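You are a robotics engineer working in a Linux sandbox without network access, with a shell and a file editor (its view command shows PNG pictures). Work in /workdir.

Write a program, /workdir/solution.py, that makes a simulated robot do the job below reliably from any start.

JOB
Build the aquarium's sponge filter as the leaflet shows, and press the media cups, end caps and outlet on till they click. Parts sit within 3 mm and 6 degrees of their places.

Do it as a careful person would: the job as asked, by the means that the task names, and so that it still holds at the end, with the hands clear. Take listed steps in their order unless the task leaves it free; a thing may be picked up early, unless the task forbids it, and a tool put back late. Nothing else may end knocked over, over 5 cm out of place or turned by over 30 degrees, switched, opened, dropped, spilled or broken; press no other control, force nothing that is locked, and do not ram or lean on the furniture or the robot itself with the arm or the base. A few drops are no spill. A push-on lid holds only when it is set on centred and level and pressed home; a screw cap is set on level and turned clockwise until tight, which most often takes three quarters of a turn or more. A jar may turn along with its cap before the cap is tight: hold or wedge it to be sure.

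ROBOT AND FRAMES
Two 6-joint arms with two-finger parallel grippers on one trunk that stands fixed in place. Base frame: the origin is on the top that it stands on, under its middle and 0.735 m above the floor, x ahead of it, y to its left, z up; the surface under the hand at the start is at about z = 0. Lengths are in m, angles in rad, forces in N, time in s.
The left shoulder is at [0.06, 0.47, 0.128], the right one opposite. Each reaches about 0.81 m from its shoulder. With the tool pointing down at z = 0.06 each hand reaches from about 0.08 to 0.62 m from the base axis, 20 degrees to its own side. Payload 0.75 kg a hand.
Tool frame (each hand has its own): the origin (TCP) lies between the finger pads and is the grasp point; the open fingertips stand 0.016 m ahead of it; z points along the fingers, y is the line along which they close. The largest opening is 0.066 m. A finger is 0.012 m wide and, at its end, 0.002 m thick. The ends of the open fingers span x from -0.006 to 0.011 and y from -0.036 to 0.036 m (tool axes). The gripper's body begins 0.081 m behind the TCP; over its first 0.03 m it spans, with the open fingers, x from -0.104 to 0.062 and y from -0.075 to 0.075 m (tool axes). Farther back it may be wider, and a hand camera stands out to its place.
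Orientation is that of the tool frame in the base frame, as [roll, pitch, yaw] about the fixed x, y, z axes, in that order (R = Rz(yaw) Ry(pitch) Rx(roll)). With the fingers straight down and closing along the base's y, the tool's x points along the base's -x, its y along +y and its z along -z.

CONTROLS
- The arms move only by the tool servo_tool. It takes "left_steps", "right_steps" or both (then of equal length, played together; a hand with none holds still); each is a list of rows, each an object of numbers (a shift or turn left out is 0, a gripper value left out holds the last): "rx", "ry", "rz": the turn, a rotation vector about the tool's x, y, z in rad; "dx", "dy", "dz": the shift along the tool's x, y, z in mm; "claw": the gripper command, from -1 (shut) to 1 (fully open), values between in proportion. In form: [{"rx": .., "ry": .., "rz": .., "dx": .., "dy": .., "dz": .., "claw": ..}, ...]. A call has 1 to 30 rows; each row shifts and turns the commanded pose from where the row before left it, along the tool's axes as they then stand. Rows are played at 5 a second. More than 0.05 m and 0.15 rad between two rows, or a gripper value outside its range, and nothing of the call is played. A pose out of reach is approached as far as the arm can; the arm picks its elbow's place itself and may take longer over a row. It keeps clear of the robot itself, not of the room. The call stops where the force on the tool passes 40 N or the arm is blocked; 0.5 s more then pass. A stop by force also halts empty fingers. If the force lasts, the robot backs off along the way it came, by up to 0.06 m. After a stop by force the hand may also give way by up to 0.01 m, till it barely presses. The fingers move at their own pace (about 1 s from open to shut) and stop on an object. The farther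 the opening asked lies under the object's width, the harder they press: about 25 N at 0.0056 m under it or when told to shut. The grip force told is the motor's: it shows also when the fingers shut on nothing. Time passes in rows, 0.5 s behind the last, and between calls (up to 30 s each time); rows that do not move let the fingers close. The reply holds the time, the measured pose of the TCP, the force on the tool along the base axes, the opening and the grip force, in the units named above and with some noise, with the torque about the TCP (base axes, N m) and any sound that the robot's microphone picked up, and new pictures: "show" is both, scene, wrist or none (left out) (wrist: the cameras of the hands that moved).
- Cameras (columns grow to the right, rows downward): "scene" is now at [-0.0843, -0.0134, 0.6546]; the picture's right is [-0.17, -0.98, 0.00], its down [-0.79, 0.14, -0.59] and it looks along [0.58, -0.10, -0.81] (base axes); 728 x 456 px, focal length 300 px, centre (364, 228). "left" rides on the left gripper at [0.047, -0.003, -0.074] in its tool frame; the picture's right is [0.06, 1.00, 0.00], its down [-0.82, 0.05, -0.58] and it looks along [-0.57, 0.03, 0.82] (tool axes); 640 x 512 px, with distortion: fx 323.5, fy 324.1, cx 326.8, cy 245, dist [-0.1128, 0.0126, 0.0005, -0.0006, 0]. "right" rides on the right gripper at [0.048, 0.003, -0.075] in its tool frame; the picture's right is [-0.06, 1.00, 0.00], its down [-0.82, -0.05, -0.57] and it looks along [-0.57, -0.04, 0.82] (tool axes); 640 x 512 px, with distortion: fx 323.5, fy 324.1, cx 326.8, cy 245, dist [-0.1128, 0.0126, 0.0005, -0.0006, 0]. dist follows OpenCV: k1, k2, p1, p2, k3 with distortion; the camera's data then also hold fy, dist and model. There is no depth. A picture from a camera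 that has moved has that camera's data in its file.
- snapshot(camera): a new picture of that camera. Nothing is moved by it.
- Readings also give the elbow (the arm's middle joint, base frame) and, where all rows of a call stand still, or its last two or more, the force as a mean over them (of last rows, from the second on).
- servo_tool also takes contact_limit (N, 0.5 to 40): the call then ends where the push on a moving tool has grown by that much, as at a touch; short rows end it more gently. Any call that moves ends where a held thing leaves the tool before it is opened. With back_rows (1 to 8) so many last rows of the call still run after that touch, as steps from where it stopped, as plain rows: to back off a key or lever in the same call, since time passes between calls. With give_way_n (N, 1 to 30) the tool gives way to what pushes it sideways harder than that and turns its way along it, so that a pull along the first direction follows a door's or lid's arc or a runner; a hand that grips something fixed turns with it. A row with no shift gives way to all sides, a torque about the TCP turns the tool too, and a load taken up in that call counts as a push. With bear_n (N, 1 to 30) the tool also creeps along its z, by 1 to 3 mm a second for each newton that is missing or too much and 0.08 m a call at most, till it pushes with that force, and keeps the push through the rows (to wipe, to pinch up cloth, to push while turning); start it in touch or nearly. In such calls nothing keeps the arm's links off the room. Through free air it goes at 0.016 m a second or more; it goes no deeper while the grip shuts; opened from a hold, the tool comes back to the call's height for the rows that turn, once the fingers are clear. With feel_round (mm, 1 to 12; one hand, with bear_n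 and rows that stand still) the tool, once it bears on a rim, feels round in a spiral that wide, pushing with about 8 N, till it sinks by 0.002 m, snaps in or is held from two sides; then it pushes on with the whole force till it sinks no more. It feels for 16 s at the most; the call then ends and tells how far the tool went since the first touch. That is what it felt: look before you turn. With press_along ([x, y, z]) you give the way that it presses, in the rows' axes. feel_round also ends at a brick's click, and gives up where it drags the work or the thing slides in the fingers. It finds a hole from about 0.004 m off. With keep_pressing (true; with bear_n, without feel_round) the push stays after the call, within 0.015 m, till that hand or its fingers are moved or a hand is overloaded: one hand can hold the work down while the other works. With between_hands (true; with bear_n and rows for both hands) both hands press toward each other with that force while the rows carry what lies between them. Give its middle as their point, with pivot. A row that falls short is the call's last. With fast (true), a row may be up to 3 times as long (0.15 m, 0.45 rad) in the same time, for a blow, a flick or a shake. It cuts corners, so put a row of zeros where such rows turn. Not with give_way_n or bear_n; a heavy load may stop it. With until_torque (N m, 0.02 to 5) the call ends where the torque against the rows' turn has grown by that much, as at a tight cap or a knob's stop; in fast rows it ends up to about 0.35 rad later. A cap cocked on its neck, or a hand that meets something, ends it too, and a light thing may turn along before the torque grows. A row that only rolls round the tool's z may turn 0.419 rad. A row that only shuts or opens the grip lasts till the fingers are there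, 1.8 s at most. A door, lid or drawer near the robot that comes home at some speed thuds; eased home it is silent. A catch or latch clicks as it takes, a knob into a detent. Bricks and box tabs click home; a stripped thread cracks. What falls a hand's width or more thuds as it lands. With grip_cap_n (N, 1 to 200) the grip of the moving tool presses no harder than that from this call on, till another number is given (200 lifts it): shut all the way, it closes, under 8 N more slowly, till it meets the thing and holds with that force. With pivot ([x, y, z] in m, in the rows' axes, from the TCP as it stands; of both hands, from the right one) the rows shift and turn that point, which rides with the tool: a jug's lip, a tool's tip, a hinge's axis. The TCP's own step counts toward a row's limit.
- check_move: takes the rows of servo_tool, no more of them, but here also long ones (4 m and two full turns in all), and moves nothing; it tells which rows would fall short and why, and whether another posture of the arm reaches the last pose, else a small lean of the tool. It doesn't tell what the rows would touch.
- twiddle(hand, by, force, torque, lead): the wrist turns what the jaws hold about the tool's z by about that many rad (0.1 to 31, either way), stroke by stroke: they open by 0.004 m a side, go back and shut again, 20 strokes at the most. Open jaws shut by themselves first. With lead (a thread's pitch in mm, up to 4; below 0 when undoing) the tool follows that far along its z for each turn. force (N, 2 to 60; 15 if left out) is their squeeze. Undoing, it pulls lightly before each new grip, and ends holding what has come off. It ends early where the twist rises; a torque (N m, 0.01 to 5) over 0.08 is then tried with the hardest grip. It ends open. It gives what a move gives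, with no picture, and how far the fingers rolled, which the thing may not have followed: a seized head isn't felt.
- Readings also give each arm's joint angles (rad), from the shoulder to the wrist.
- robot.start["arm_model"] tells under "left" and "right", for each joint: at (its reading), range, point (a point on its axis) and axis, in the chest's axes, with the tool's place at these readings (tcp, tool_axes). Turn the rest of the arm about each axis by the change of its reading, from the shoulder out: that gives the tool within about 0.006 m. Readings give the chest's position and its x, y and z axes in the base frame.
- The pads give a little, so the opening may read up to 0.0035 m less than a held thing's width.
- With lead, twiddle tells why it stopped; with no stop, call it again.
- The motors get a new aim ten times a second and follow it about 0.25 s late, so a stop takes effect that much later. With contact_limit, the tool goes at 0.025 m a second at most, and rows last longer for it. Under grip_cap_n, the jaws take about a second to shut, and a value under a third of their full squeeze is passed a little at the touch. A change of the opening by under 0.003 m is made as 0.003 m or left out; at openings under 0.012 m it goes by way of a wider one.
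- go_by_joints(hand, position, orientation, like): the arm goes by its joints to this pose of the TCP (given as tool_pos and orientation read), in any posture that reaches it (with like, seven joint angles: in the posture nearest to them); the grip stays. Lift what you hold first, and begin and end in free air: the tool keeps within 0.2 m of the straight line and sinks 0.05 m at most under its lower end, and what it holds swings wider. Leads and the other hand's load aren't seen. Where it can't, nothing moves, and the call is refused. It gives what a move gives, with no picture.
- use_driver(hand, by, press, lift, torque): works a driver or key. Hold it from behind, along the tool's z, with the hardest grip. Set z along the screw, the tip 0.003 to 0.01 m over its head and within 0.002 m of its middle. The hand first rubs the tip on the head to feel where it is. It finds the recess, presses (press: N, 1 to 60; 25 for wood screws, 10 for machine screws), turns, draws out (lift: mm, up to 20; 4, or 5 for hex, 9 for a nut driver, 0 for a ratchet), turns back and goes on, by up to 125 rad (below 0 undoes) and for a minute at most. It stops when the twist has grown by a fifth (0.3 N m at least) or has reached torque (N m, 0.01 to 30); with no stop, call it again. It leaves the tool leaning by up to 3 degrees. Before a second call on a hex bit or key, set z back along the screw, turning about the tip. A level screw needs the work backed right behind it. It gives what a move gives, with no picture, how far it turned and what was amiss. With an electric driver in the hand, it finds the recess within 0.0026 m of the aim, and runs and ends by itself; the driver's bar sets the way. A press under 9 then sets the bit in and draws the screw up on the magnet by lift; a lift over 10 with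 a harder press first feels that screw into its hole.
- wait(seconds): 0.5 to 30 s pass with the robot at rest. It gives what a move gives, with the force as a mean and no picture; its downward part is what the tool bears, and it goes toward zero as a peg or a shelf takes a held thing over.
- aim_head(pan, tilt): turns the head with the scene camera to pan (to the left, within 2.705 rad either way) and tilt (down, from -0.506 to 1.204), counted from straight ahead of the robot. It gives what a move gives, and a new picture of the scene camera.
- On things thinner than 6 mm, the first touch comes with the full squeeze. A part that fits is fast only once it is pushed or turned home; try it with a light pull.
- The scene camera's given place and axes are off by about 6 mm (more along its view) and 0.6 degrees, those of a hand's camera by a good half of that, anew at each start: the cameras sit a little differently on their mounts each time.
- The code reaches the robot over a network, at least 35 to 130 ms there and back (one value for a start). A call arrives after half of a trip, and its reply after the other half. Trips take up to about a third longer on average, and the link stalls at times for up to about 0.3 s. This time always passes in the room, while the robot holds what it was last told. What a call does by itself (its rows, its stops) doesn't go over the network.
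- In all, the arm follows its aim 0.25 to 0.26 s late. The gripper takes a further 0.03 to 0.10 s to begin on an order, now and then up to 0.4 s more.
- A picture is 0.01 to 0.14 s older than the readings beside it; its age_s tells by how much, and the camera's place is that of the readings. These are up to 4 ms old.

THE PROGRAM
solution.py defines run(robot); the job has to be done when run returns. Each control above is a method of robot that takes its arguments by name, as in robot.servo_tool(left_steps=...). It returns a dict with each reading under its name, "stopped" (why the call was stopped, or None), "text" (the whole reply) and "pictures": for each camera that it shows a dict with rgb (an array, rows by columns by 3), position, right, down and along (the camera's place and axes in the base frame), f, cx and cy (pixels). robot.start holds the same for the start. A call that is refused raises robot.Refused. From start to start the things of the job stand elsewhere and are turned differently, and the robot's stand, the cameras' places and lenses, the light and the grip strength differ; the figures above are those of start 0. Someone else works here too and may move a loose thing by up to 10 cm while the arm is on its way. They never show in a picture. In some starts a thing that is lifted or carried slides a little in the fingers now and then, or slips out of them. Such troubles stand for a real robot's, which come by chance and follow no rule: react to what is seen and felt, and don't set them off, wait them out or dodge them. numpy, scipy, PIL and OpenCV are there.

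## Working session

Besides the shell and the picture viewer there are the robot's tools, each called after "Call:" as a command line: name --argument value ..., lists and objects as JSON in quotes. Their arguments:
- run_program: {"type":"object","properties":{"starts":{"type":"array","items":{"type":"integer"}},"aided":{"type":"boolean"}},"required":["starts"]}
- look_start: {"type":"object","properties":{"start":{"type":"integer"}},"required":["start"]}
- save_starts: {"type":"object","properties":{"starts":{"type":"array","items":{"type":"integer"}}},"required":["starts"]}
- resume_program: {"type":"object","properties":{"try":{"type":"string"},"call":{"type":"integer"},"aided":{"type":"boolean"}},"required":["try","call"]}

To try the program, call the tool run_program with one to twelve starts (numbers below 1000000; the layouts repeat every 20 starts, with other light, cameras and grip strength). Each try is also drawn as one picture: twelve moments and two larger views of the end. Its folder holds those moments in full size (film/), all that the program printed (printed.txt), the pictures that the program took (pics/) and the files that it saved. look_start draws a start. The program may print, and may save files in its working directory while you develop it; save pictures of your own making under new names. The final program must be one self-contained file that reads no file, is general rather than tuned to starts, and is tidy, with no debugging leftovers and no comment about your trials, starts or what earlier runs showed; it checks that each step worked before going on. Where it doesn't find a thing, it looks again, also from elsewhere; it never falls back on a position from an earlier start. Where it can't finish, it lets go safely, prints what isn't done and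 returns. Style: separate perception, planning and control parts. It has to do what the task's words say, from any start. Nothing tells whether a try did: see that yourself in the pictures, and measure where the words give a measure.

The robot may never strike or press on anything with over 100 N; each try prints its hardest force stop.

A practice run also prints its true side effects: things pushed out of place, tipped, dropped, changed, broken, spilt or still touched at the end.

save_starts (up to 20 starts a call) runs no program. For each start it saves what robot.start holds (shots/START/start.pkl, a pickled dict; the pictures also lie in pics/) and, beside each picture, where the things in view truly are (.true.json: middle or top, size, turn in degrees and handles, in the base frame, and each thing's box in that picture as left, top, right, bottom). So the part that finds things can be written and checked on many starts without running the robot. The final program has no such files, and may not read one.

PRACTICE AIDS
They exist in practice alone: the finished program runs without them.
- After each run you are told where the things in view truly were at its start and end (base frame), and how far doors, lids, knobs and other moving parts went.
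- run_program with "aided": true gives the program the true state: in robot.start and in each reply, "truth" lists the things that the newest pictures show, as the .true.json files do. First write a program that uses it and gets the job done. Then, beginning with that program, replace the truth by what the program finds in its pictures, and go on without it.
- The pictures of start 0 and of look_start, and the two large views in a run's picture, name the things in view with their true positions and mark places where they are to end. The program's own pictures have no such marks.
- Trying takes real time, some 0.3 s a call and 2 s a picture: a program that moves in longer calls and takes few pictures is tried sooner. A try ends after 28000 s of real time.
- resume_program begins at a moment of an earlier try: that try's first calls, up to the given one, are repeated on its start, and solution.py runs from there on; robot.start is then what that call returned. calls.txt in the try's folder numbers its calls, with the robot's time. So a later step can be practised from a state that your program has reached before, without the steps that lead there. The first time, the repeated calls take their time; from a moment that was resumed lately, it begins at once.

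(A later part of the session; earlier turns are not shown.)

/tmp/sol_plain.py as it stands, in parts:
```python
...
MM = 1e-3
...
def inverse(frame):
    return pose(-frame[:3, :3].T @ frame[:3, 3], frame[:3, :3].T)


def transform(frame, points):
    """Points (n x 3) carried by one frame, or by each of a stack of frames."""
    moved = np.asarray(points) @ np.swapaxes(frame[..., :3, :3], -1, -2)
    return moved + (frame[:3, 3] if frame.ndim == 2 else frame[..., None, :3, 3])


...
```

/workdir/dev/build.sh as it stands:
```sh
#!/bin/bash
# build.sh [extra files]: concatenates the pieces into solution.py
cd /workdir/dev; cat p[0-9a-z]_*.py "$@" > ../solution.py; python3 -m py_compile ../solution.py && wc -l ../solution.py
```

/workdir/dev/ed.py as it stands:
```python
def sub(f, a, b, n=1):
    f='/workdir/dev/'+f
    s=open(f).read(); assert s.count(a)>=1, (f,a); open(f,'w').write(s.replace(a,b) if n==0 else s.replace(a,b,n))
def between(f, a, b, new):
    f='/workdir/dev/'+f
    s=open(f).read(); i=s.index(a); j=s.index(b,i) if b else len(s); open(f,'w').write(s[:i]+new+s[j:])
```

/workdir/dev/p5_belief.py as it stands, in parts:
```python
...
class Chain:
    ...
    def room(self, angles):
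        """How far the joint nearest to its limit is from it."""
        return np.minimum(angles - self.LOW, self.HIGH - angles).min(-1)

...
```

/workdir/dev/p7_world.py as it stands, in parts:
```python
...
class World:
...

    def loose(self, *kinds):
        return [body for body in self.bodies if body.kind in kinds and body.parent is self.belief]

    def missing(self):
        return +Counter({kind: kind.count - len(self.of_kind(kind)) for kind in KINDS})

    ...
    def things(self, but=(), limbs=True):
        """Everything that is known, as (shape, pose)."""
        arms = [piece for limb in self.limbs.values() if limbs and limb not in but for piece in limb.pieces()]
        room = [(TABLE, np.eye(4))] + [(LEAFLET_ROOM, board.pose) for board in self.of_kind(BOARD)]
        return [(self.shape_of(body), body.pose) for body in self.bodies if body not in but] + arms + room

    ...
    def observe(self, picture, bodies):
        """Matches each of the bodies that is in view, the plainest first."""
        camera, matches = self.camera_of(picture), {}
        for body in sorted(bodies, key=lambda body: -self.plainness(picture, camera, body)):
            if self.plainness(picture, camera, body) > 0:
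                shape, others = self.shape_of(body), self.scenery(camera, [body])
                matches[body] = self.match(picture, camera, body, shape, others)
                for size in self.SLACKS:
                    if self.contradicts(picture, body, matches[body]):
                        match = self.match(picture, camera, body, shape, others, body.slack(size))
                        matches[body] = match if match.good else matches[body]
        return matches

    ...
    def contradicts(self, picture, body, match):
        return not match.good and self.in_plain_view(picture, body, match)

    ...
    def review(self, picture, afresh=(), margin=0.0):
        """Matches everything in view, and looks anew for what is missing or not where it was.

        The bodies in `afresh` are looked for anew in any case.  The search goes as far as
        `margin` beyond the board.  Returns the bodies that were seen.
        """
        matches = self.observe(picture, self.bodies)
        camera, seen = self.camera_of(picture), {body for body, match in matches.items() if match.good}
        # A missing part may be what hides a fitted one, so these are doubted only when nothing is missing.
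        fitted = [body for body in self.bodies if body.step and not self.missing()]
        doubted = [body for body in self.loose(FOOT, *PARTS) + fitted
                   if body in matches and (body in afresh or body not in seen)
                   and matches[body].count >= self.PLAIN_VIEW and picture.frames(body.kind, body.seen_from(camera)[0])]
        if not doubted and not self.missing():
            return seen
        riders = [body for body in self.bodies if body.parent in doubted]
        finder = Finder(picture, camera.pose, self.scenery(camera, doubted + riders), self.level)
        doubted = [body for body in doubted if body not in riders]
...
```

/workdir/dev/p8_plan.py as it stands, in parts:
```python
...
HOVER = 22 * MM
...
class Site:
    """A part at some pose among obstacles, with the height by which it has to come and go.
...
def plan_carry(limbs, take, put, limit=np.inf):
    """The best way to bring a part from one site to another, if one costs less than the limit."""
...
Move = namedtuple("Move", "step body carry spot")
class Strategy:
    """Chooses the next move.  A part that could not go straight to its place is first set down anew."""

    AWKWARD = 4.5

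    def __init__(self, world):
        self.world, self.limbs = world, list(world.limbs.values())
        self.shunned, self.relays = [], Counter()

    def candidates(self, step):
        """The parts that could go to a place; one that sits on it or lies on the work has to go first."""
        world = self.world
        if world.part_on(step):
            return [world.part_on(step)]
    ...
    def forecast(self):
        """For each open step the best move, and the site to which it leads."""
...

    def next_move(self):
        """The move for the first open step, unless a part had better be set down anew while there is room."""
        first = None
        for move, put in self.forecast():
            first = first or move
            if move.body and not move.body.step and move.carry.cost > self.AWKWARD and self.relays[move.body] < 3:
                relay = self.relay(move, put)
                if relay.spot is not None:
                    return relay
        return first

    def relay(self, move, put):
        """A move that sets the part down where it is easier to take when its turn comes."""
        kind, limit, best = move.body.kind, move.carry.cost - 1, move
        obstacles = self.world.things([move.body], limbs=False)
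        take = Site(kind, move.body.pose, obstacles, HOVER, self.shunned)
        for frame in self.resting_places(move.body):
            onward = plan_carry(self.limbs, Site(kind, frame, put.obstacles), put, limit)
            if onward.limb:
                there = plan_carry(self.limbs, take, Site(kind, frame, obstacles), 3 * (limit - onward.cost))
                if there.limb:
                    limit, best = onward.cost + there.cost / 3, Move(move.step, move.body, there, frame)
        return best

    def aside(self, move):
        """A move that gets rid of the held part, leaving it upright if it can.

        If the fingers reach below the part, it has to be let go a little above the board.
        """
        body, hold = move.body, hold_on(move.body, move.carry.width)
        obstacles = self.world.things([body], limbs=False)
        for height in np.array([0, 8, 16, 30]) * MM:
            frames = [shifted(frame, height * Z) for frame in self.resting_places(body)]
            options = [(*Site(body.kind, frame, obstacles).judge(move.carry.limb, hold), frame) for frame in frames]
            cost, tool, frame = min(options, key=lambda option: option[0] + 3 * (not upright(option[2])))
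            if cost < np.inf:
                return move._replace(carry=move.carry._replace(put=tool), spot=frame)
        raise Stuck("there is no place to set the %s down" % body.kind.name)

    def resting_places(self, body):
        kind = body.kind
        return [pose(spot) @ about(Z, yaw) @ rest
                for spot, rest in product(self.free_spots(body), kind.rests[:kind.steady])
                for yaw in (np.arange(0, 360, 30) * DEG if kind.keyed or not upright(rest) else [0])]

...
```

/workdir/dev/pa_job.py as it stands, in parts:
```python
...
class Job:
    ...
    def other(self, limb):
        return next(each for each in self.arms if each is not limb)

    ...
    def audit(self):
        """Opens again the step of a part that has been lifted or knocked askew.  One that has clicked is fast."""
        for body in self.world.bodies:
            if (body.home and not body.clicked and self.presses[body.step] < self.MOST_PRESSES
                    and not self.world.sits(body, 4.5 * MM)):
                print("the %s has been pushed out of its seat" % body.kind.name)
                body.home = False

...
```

```bash
cd /workdir/dev; sed -n '/^class Frame/,/^class Chain/p' p5_belief.py | head -170; cat harness.py | head -120; cat chaos.py; cat lg.sh sum.sh res.sh
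```

```text
class Frame:
    """A frame with an uncertain pose in its parent."""

    def __init__(self, belief, parent, local, covariance):
        self.belief, self.parent, self.local = belief, parent, local
        self.slot = belief.enrol(self, covariance)

    @property
    def pose(self):
        return self.parent.pose @ self.local

    def correct(self, change):
        self.local = nudged(self.local, change)

    def slopes(self):
        """How the pose in the base frame depends on the filter's errors."""
        axes = self.parent.pose[:3, :3]
        result = lever(axes @ self.local[:3, 3]) @ self.parent.slopes()
        result[:, self.slot] += both(axes)
        return result

    def seen_from(self, other):
        """The pose in another frame, and its slopes."""
        own, base = self.pose, other.pose
        slopes = self.slopes() - lever(own[:3, 3] - base[:3, 3]) @ other.slopes()
        return inverse(base) @ own, both(base[:3, :3].T) @ slopes

    def doubt_from(self, other):
        slopes = self.seen_from(other)[1]
        return slopes @ self.belief.covariance @ slopes.T

    def measure(self, other, local, rows, noise):
        """Takes in that the pose in another frame is `local`, as far as `rows` tell it."""
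        def explain():
            expected, slopes = self.seen_from(other)
            return rows @ slopes, rows @ twist_between(expected, local)
        self.belief.update(explain, noise)

    def attach(self, parent):
        """From now on the frame moves with another parent."""
        self.local, slopes = self.seen_from(parent)
        self.belief.restate(self.slot, slopes)
        self.parent = parent

    def place(self, parent, local, covariance):
        """Forgets the old pose for a new one."""
        self.parent, self.local = parent, local
        self.belief.restate(self.slot, self.belief.slopes(), covariance)

    def loosen(self, covariance):
        """Allows for a move of this size, in the parent's axes."""
        self.belief.covariance[self.slot, self.slot] += covariance

    def fade(self, kept, covariance):
        """Lets part of a passing error go, and a new one come."""
        slopes = self.belief.slopes()
        slopes[:, self.slot] = kept * np.eye(6)
        self.belief.restate(self.slot, slopes, (1 - kept ** 2) * covariance)
        self.local = nudged(np.eye(4), kept * twist_between(np.eye(4), self.local))


class Body(Frame):
    """A thing in the room.  Its parent is the base frame if it is loose, a tool if it is held,
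    and the foot if it sits on the place of some `step`; `home` tells that it has been pressed home.
    """

    def __init__(self, kind, belief, parent, local, covariance):
        super().__init__(belief, parent, local, covariance)
        self.kind, self.step = kind, None
        self.home = self.clicked = self.leaning = False

    def slack(self, size):
        """Covariance of a move by about so many mm, of the sort that the body's state allows."""
        if isinstance(self.parent, Body):
            return spread(0.1 * size, 0.1 * size) if self.clicked else spread(np.array([0.3, 0.3, 1]) * size, 0.6 * size)
        if self.parent is self.belief:
            return resting_doubt(self.kind, self.local, size / 3, self.leaning)
        carry = lever(self.local[:3, 3] - PAD)
        return carry @ spread(np.array([1, 0.4, 1]) * size, np.array([1, 2.5, 1]) * size) @ carry.T

    def rest(self, frame, scale, leaning=False):
        """From now on the body is loose, and rests somewhere near a pose."""
        self.place(self.belief, frame, resting_doubt(self.kind, frame, scale, leaning))
        self.step, self.home, self.clicked, self.leaning = None, False, False, leaning


def resting_doubt(kind, frame, scale, leaning):
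    """Covariance of a guess at a thing's pose, which either rests flat on the ground or may lean."""
    reach, yaw = scale * max(3.0, kind.reach / MM / 30), scale * min(7, 200 * MM / kind.reach)
    height, tilt = min(scale, 1) * np.array((2.0, 5) if leaning else (0.2, 0.15) if upright(frame) else (0.4, 0.8))
    carry = lever(-frame[:3, :3] @ kind.centre)
    return carry @ spread(np.array([reach, reach, height]), np.array([tilt, tilt, yaw])) @ carry.T


class Chain:


# ---------------- development harness (not part of the final program) ----------------
import builtins, pickle, time, json, os, sys, traceback
np.set_printoptions(precision=2, suppress=True, linewidth=200)
LOG = []; STATE = dict(n=0, t=0, truth=None)
def say(*a):
    with open('say.txt', 'a') as f: builtins.print('[%d]' % STATE['n'], *a, file=f)
def mmdeg(t): return np.r_[t[:3] / MM, t[3:] / DEG]
class Proxy:
    def __init__(s, robot, start=None): s._r = robot; s.start = start or robot.start; s.Refused = robot.Refused
    def __getattr__(s, name):
        f = getattr(s._r, name)
        def call(*a, **k):
            o = f(*a, **k); STATE['n'] += 1; STATE['last'] = o; STATE['t'] = o.get('time_s', STATE['t'])
            if 'truth' in o and o['truth']: STATE['truth'] = o['truth']
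            LOG.append((name, k, {**o, 'pictures': {c: {x: v for x, v in p.items() if x != 'rgb'} for c, p in (o.get('pictures') or {}).items()}}))
            extra = [l for l in o['text'].split('\n') if not l.startswith(('time_s', 'left', 'right', 'chest', 'head', 'stops so', 'stopped'))] if name != 'snapshot' else []
            if o.get('stopped') or extra: say('   <<', name, o.get('stopped'), extra)
            return o
        return call
def overlay(world, picture, name):
    cam = world.camera_of(picture); sc = 1.5
    im = cv2.resize((255 * (picture.rgb / 255) ** 0.7).astype(np.uint8)[..., ::-1], None, fx=sc, fy=sc, interpolation=cv2.INTER_CUBIC)
    for b in world.bodies:
        if world.plainness(picture, cam, b) > 0:
            for p in Outline(picture, b.kind.solids, b.seen_from(cam)[0], world.scenery(cam, [b]), spacing=5).pixels:
                cv2.circle(im, tuple(np.round(((p + .5) * sc - .5) * 16).astype(int)), 12, (0, 0, 255), -1, cv2.LINE_AA, 4)
    if picture.camera != 'scene': im = cv2.rotate(im, cv2.ROTATE_180)
    cv2.putText(im, name, (5, 22), 0, 0.7, (0, 255, 255), 2)
    cv2.imwrite('ov_%s.jpg' % name, im, [cv2.IMWRITE_JPEG_QUALITY, 85])
_observe = World.observe
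def observe(self, picture, bodies):
    m = _observe(self, picture, bodies)
    if len(bodies) > 1: say('  see', picture.camera, ' '.join('%s%s:%.2f/%d/%.1f' % ('' if x.good else '!', b.kind.name.split()[-1][:4], x.quality, x.count, x.surprise) for b, x in m.items() if x.count and (len(bodies) < 13 and b.parent is not self.belief or not x.good or x.surprise > 4)))
    if not os.environ.get('NOOV'): overlay(self, picture, '%03d%s' % (STATE['n'], picture.camera[0]))
    return m
World.observe = observe
TRUE_KINDS = {'strainer': STRAINER, 'filter sponge': SPONGE, 'lift tube': TUBE, 'media cup': CUP, 'end cap': CAP, 'outlet': OUTLET, 'weighted filter foot': FOOT, 'work board': BOARD}
def true_line(kinds=None):
    return '; '.join('%s %s t%s' % (t['name'].split()[-1], np.round(np.array(t['centre']) * 1000).astype(int).tolist(), t['tilt']) for t in STATE['truth'] or [] if kinds is None or TRUE_KINDS.get(t['name']) in kinds)
class _P(pickle.Pickler):
    def persistent_id(s, o):
        if isinstance(o, Proxy): return 'robot'
        if isinstance(o, Step): return 'STEPS[%d]' % STEPS.index(o)
        if isinstance(o, (Shape, type)) and not getattr(o, 'own', False):
            for k, v in globals().items():
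                if v is o: return k
def checkpoint(obj, name):
    obj.__dict__.pop('survey', None)
    with open('ck_%s_%d.pkl' % (name, STATE['n']), 'wb') as f: _P(f).dump((obj, STATE['n']))
def restore(path, robot):
    class U(pickle.Unpickler):
        def persistent_load(s, k): return robot if k == 'robot' else eval(k)
    obj, STATE['n'] = U(open(path, 'rb')).load()
    for b in getattr(obj, 'world', obj).bodies: b.__dict__.setdefault('leaning', False); b.__dict__.setdefault('clicked', False)
    for a in getattr(obj, 'arms', {}).values(): a.__dict__.setdefault('clicked', False)
    return obj

def nm(b): return b.kind.name.split()[-1][:4]
def wrap(cls, name, before=None, after=None):
    f = getattr(cls, name)
    def g(self, *a, **k):
        if before: before(self, *a, **k)
        r = f(self, *a, **k)
        if after: after(self, r, *a, **k)
        return r
    setattr(cls, name, g)
def rel(body, base, seat):
    T = inverse(base.pose @ seat) @ body.pose
    return np.r_[T[:3, 3] / MM, T[:2, 2] / DEG, np.arctan2(T[1, 0], T[0, 0]) / DEG if body.kind.keyed else 0].round(1)
def armlog(tag):
    def f(arm, r, *a, **k):
        o = STATE['last']; h = arm.limb.side; ft = STATE.get('fit')
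        if ft and ft.limb is arm.limb and ft.body.parent is arm.limb.tool and ft.height() < 0.1:
            say('    ', tag, a[2] if tag == 'lean' else '', rel(ft.body, ft.base, ft.seat), 'F', o[h + '_ft_force'], 'w', o[h + '_width'], o[h + '_grip_force'])
    return f
def install():
    wrap(World, '_take_in', after=lambda w, b, p, c, s, *a: say('   found' if STATE['n'] < 13 else '   new', nm(b), (transform(b.pose, b.kind.centre) / MM).round(), 't%d' % (tilt_of(b.pose) / DEG), '%.2f/%.2f' % (s.share, s.quality), 'ON SEAT' if b.step else 'leaning' if b.leaning else '', true_line([b.kind])))
    wrap(Arm, 'glide', after=armlog('glide')); wrap(Arm, 'lean', after=armlog('lean'))
    wrap(Arm, 'grip', after=lambda a, r, w, s: say('   grip', round(w / MM), '->', a.limb.width, STATE['last'][a.limb.side + '_grip_force']))
    def refuted(f, r, kind, frame):
        shown, _, paint, _ = f._cover(kind, frame); m = f.misfits[paint, shown][paint > 1]
        say('   refute', f.picture.camera, kind.name, r, len(m), 'misfit %.2f share %.2f' % (m.mean() if len(m) else 0, f.gain(kind, frame)[1]), (transform(frame, kind.centre) / MM).round(), true_line([kind]))
    wrap(Finder, 'refutes', after=refuted)
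    wrap(Job, 'take', before=lambda j, m: (STATE.update(p0=m.body.pose, fit=None), say('TAKE', nm(m.body), m.carry.limb.side, 'cost %.1f slants %d %d w %d' % (m.carry.cost, 180 - tilt_of(m.carry.take) / DEG, 180 - tilt_of(m.carry.put) / DEG, m.carry.width / MM), 'relay' if m.spot is not None else 'in place' if m.body.step else '', (transform(m.body.pose, m.body.kind.centre) / MM).round(), 't%d' % (tilt_of(m.body.pose) / DEG), true_line([m.body.kind]))))
    wrap(Job, 'lift', after=lambda j, r, m: say('  in hand', mmdeg(twist_between(inverse(m.carry.take) @ STATE['p0'], m.body.local)).round(1)))
    wrap(Job, 'recover', before=lambda j: say('RECOVER', true_line([j.move.body.kind])))
    wrap(Job, 'slide_on', before=lambda j, f, w: say('   slide', round(f.limb.width / MM, 1)), after=lambda j, r, f, w: say('   slid', round(f.limb.width / MM, 1), STATE['last'][f.limb.side + '_grip_force'], true_line([SPONGE])))
    wrap(Job, 'search', before=lambda j: say('SEARCH', {k.name: v for k, v in j.world.missing().items()}))
    wrap(Job, 'check', after=lambda j, r, b, st, w: say('CHECK', nm(b), 'click', b.clicked, 'home', b.home, rel(b, j.world.foot, st.seat), true_line([b.kind, FOOT])))
    wrap(Fitting, '__init__', after=lambda f, r, *a: STATE.update(fit=f))
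    def sighted(j, r, limbs, body):
        ft = STATE.get('fit')
        if ft and ft.body is body and (ft.height() < .1): say('   sight', len(limbs), rel(body, ft.base, ft.seat), 'sd', mmdeg(np.sqrt(np.diag(body.doubt_from(ft.base)))).round(1), true_line([body.kind, FOOT]))
    wrap(Job, 'sight', after=sighted)
    def overlooked(j):
        if j.move is None and STATE['n'] > 5: checkpoint(j, 'adv'); say('ROUND open', len(j.world.open_steps()), 't', STATE.get('t'), 'cpu %.0f' % time.process_time(), 'worst h,t', np.max([(0, 0)] + [np.array(j.world.misfit(b, b.step)[1:3]) / (MM, DEG) for b in j.world.bodies if b.home and not b.clicked], 0).round(1))
    wrap(Job, 'overlook', before=overlooked)
    globals()['print'] = lambda *a: (say('TROUBLE', *a), builtins.print(str(a[0])[:70]))
def run(robot):
    install(); proxy = Proxy(robot); STATE['last'] = robot.start
    try:
        if RESUME: j = restore(RESUME, proxy); j.survey = lambda: None; j.MOST_MOVES = MOVES
        else: j = Job(proxy); j.MOST_MOVES = MOVES
        try: j.run()
        finally: j.__dict__.pop('survey', None)
    except Exception: say(traceback.format_exc()); print(traceback.format_exc()[-70:])
    finally: pickle.dump(LOG, open('log.pkl', 'wb'))
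RESUME = None
MOVES = 30

# ---- development only: drops parts on purpose, to try the recovery
CHAOS = dict(plan=None, p=0.45)
def chaos_plan(job):
    if CHAOS['plan'] is None:
        r = CHAOS['r'] = np.random.default_rng(int(abs(job.robot.start['pictures']['scene']['position'][0]) * 1e7) + CHAOS.get('salt', 0))
        CHAOS['plan'] = {k: (r.choice(['lift', 'carry', 'hover'], p=[.4, .45, .15]), r.integers(k.count)) for k in PARTS if r.random() < CHAOS['p']}
        say('CHAOS PLAN', {k.name: v for k, v in CHAOS['plan'].items()})
    return CHAOS['plan']
def due(job, when):
    m = job.move
    if not m or m.body.parent is not m.carry.limb.tool: return False
    plan = chaos_plan(job); k = m.body.kind
    done = sum(b.kind is k and b.home for b in job.world.bodies)
    if k in plan and plan[k][0] == when and done >= plan[k][1]: del plan[k]; return True
def drop(job, when):
    m = job.move; arm = job.arms[m.carry.limb]; keep = arm.least_width
    say('CHAOS DROP', when, nm(m.body), (transform(m.body.pose, m.body.kind.centre) / MM).round())
    arm._send([{'claw': claw_for(m.carry.width + 8 * MM)}] + [{}] * 5); arm.least_width = 0
    raise Stuck('chaos drop ' + when + ' ' + nm(m.body))
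_lift, _travel, _line_up = Job.lift, Job.travel, Job.line_up
def lift(job, move):
    _lift(job, move)
    if due(job, 'lift'): drop(job, 'lift')
def travel(job, limb, tool, width=None):
    if job.move and limb is job.move.carry.limb and due(job, 'carry'):
        corners = job.way_to(limb, tool)
        path = resample(limb.chain, corners, 10 * MM)[0]
        job.arms[limb].follow(path[:max(2, int(len(path) * CHAOS['r'].uniform(0.1, 0.8)))], job.STRIDE)
        drop(job, 'carry')
    _travel(job, limb, tool, width)
def line_up(job, *a):
    if due(job, 'hover'): drop(job, 'hover')
    _line_up(job, *a)
Job.lift, Job.travel, Job.line_up = lift, travel, line_up
#!/bin/bash
# lg.sh run [from to]: the log, shortened
f=$(ls -d /workdir/runs/$1* | tail -1)/say.txt
awk -v a=${2:-0} -v b=${3:-99999} '/^\[[0-9]+\]/{n=substr($1,2)+0} n>=a&&n<=b' $f | grep -v '\] *found' | grep -v 'see [a-z]* $' | cut -c1-${W:-190}
#!/bin/bash
# sum.sh run: one block per try: drops, where the part landed, troubles
for d in /workdir/runs/$1_*; do echo "== $(basename $d) clicks $(grep -c 'heard: snap' $d/say.txt) $(grep ROUND $d/say.txt | tail -1 | cut -d' ' -f1-6)"
grep -h "CHAOS DROP\|TROUBLE\|RECOVER\|Error" $d/say.txt | grep -v "chaos drop\|not done" | cut -c1-${W:-120} | awk '{k=$0; sub(/^\[[0-9]+\] /,"",k); if(k!=p) print; p=k}' | head -${N:-14}; done
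#!/bin/bash
# res.sh run call [moves] [extra file]: build for resuming
cd /workdir/dev; f=$(ls /workdir/runs/$1*/ck_adv_$2.pkl) || exit 1; echo "RESUME = '$f'; MOVES = ${3:-30}" > /tmp/resume.py; ./build.sh harness.py /tmp/resume.py $4
```

```bash
cd /workdir/dev; cat > /tmp/e.py <<'EOF'
from ed import sub, between
sub('p7_world.py', '''    def loose(self, *kinds):''', '''    def fast(self, body):
        """Whether a fitted part is kept on its place, by its click or by another part that sits on it."""
        if body.step is None:
            return False
        offsets = [(other.step.seat - body.step.seat)[1:3, 3] for other in self.bodies if other.step]
        return body.clicked or any(aside == 0 and above > 0 for aside, above in offsets)

    def loose(self, *kinds):''')
sub('p7_world.py', '''                    if self.contradicts(picture, body, matches[body]):
''', '''                    if not self.fast(body) and self.contradicts(picture, body, matches[body]):
''')
sub('p7_world.py', '''if body.step and not self.missing()]''', '''if body.step and not self.fast(body) and not self.missing()]''')
sub('pa_job.py', '''        """Opens again the step of a part that has been lifted or knocked askew.  One that has clicked is fast."""''', '''        """Opens again the step of a part that has been lifted or knocked askew."""''')
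sub('pa_job.py', '''body.home and not body.clicked and self.presses''', '''body.home and not self.world.fast(body) and self.presses''')
between('p8_plan.py', '    def next_move(self):', '    def aside(self, move):', '''    def next_move(self):
        """The move for the first open step, unless a part had better be set down anew while there is room."""
        ahead = []
        for move, put in self.forecast():
            if move.carry.cost > self.AWKWARD and (relay := self.relay(move, put, move.carry.cost - 1)):
                return relay
            ahead.append((move, put))
        first = ahead[0][0]
        return first.carry.limb is None and self.make_room(first.body, ahead[1:]) or first

    def make_room(self, body, ahead):
        """A move that takes a later part away from the side of a part that cannot be gripped, or None."""
        def gap(other):
            points = transform(inverse(body.pose) @ other.pose, other.kind.points)
            return np.min([solid.gap(points) for solid in body.kind.solids])

        neighbours = [(gap(move.body), move, put) for move, put in ahead if body and move.body]
        for distance, move, put in sorted(neighbours, key=lambda neighbour: neighbour[0]):
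            if distance < 70 * MM and (relay := self.relay(move, put, np.inf)):
                return relay
        return None

    def relay(self, move, put, limit):
        """A move that sets a loose part down where it is easy to take when its turn comes, or None."""
        body, best = move.body, None
        if body is None or body.step or self.relays[body] >= self.MOST_RELAYS:
            return None
        obstacles = self.world.things([body], limbs=False)
        take = Site(body.kind, body.pose, obstacles, HOVER, self.shunned)
        for frame in self.resting_places(body):
            onward = plan_carry(self.limbs, Site(body.kind, frame, put.obstacles), put, limit)
            if onward.limb:
                there = plan_carry(self.limbs, take, Site(body.kind, frame, obstacles), 3 * (limit - onward.cost))
                if there.limb:
                    limit, best = onward.cost + there.cost / 3, Move(move.step, body, there, frame)
        return best

''')
sub('p8_plan.py', '    AWKWARD = 4.5\n', '    AWKWARD = 4.5\n    MOST_RELAYS = 3\n')
EOF
cat ed.py; python3 /tmp/e.py 2>&1 || PYTHONPATH=. python3 /tmp/e.py; grep -n "def next_move" -A8 p8_plan.py | head -14; grep -n "def gap" -A8 p2_solid.py; grep -n "^FAR" p*.py; ls ../runs/024_start102/ck*; cat smoke.py
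```

```text
def sub(f, a, b, n=1):
    f='/workdir/dev/'+f
    s=open(f).read(); assert s.count(a)>=1, (f,a); open(f,'w').write(s.replace(a,b) if n==0 else s.replace(a,b,n))
def between(f, a, b, new):
    f='/workdir/dev/'+f
    s=open(f).read(); i=s.index(a); j=s.index(b,i) if b else len(s); open(f,'w').write(s[:i]+new+s[j:])
Traceback (most recent call last):
  File "/tmp/e.py", line 1, in <module>
    from ed import sub, between
ModuleNotFoundError: No module named 'ed'
275:    def next_move(self):
276-        """The move for the first open step, unless a part had better be set down anew while there is room."""
277-        ahead = []
278-        for move, put in self.forecast():
279-            if move.carry.cost > self.AWKWARD and (relay := self.relay(move, put, move.carry.cost - 1)):
280-                return relay
281-            ahead.append((move, put))
282-        first = ahead[0][0]
283-        return first.carry.limb is None and self.make_room(first.body, ahead[1:]) or first
57:    def gap(self, points):
58-        """Distance of points from the solid (below zero inside it), up to FAR."""
59-        result = np.full(points.shape[:-1], FAR)
60-        near = ((points - self.centre) ** 2).sum(-1) < (self.radius + FAR) ** 2
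61-        result[near] = (points[near] @ self.normals.T - self.offsets).max(1).clip(None, FAR)
62-        return result
63-
64-    def outline(self, eye):
65-        """The edges that show from the eye: the contour, and where two paints meet."""
p2_solid.py:17:FAR = 30 * MM
../runs/024_start102/ck_adv_12.pkl
../runs/024_start102/ck_adv_130.pkl
../runs/024_start102/ck_adv_137.pkl
../runs/024_start102/ck_adv_143.pkl
../runs/024_start102/ck_adv_149.pkl
../runs/024_start102/ck_adv_155.pkl
../runs/024_start102/ck_adv_161.pkl
../runs/024_start102/ck_adv_167.pkl
../runs/024_start102/ck_adv_29.pkl
../runs/024_start102/ck_adv_54.pkl
../runs/024_start102/ck_adv_75.pkl
../runs/024_start102/ck_adv_92.pkl
# replays the first calls of an earlier run through solution.py, to catch plain errors
import os,sys,pickle,runpy,json; os.environ['OPENBLAS_NUM_THREADS']='1'; os.makedirs('/tmp/sm',exist_ok=True); os.chdir('/tmp/sm'); os.system('rm -f say.txt')
s=pickle.load(open('/workdir/shots/0/start.pkl','rb'))
class R:
    start=s; Refused=KeyError; n=0
    def servo_tool(self,**k):
        self.n+=1
        if self.n>3: raise SystemExit('smoke ok')
        return {**s,'stopped':None}
    def snapshot(self,camera): return s
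try: runpy.run_path('/workdir/solution.py')['run'](R())
finally: os.system('tail -n 3 say.txt 2>/dev/null | cut -c1-200')
```

```bash
cd /workdir/dev; cat > /tmp/e.py <<'EOF'
from ed import sub, between
between('p8_plan.py', '    def make_room(self, body, ahead):', '    def relay(self', '''    def make_room(self, body, ahead):
        """A move that takes a later part away from the side of a part that cannot be gripped, or None."""
        def gap(option):
            points = transform(inverse(body.pose) @ option[0].body.pose, option[0].body.kind.points)
            return np.linalg.norm(points[:, None] - body.kind.points, axis=2).min()

        for option in sorted([option for option in ahead if option[0].body], key=gap):
            if gap(option) < 70 * MM and (relay := self.relay(*option, np.inf)):
                return relay
        return None

''')
sub('p8_plan.py', '''        return first.carry.limb is None and self.make_room(first.body, ahead[1:]) or first
''', '''        if first.body and first.carry.limb is None:
            return self.make_room(first.body, ahead[1:]) or first
        return first
''')
EOF
PYTHONPATH=. python3 /tmp/e.py; ./res.sh 024_start102 130 5; python3 smoke.py
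```

```text
2251 ../solution.py
[134]    new stra [ 422. -151.   52.] t0 0.68/0.92  
[134]    new outl [ 484. -124.   21.] t90 0.57/0.96  
[134] SEARCH {'media cup': 1, 'end cap': 1}smoke ok
```

Call:
resume_program --try "024_start102" --call 130 --aided true

```text
start 102: the program ran to its end; ended at 760 s after 107 calls; force stops 0; side effects: none; picture: runs/025_start102/film.png
truly, at the start (base frame, m): strainer middle [0.484, 0.12, 0.052], turned -166.0 degrees; filter sponge middle [0.36, 0.354, 0.039], turned -90.0 degrees; strainer middle [0.419, -0.113, 0.035], turned -39.0 degrees; filter sponge middle [0.398, -0.252, 0.039], turned -109.0 degrees; lift tube middle [0.469, 0.055, 0.089], turned -90.0 degrees; media cup middle [0.486, 0.19, 0.032], turned 39.0 degrees; end cap middle [0.323, 0.28, 0.018], turned -18.0 degrees; media cup middle [0.278, -0.239, 0.032], turned -164.0 degrees; end cap middle [0.461, -0.328, 0.018], turned 75.0 degrees; outlet middle [0.414, -0.082, 0.021], turned 94.0 degrees; weighted filter foot middle [0.339, -0.015, 0.026], turned -90.0 degrees; work board middle [0.362, -0.015, 0.012], turned -90.0 degrees; leaflet middle [0.654, 0.049, 0.133], turned -89.0 degrees
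truly, at the end (base frame, m): strainer middle [0.33, 0.205, 0.052], turned -24.0 degrees; filter sponge middle [0.36, 0.354, 0.039], turned -90.0 degrees; strainer middle [0.325, -0.357, 0.02], turned -159.0 degrees; filter sponge middle [0.398, -0.252, 0.039], turned -109.0 degrees; lift tube middle [0.255, 0.188, 0.089], turned -71.0 degrees; media cup middle [0.338, -0.08, 0.056], turned 49.0 degrees; end cap middle [0.323, 0.28, 0.018], turned -18.0 degrees; media cup middle [0.339, 0.048, 0.056], turned 8.0 degrees; end cap middle [0.461, -0.328, 0.018], turned 75.0 degrees; outlet middle [0.253, -0.154, 0.021], turned 31.0 degrees; weighted filter foot middle [0.338, -0.016, 0.026], turned -90.0 degrees; work board middle [0.362, -0.015, 0.012], turned -90.0 degrees
the media cup is not where it was
not done: the lift tube is not home on its place
not done: the strainer is not home on its place
not done: the strainer is not home on its place
not done: the sponge is not home on its place
not done: the sponge is not home on its place
not done: the end cap is not home on its place
not done: the end cap is not home on its place
not done: the outlet is not home on its place
```

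```bash
cd /workdir/dev; W=150 ./lg.sh 025 | grep "TAKE\|CHECK\|TROUBLE\|ROUND"; ./build.sh harness.py chaos.py; python3 smoke.py; df -h /workdir | tail -1
```

```text
[130] ROUND open 9 t 0 cpu 1 worst h,t [0 0]
[136] TAKE tube right cost 0.7 slants 40 40 w 17 relay [479.  54.  89.] t0 tube [470, 54, 89] t0
[152] ROUND open 9 t 506.4 cpu 28 worst h,t [0 0]
[156] TAKE stra left cost 0.7 slants 29 29 w 15 relay [492. 120.  52.] t0 strainer [484, 120, 52] t0; strainer [325, -357, 20] t95
[173] ROUND open 9 t 589.7 cpu 60 worst h,t [0 0]
[178] TAKE cup left cost 1.8 slants 43 50 w 50  [463.  90.  33.] t91 cup [456, 90, 33] t90; cup [339, 47, 56] t0
[180] TROUBLE the media cup is not where it was
[182] ROUND open 9 t 623.8 cpu 75 worst h,t [0 0]
[186] TAKE cup left cost 0.2 slants 20 20 w 50 relay [464.  90.  34.] t89 cup [456, 90, 33] t90; cup [339, 47, 56] t0
[201] ROUND open 9 t 669.6 cpu 85 worst h,t [0 0]
[205] TAKE cup left cost 1.1 slants 39 50 w 50  [424. 265.  34.] t89 cup [415, 264, 33] t90; cup [339, 47, 56] t0
[234] CHECK cup click True home True [-0.4  0.2  0.1 -0.3  0.1  0. ] cup [338, -80, 56] t0; cup [339, 48, 56] t0; foot [338, -16, 26] t0
[237] TROUBLE not done: the lift tube is not home on its place
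[237] TROUBLE not done: the strainer is not home on its place
[237] TROUBLE not done: the strainer is not home on its place
[237] TROUBLE not done: the sponge is not home on its place
[237] TROUBLE not done: the sponge is not home on its place
[237] TROUBLE not done: the end cap is not home on its place
[237] TROUBLE not done: the end cap is not home on its place
[237] TROUBLE not done: the outlet is not home on its place
2285 ../solution.py
[0]   see left !spon:1.00/165/6.2 tube:0.90/179/4.8
[0]   see right foot:0.95/393/4.6 spon:1.00/160/6.0
[3]   see scene boar:0.99/378/4.3
/dev/vda        252G  7.2G   74G   9% /smoke ok
```

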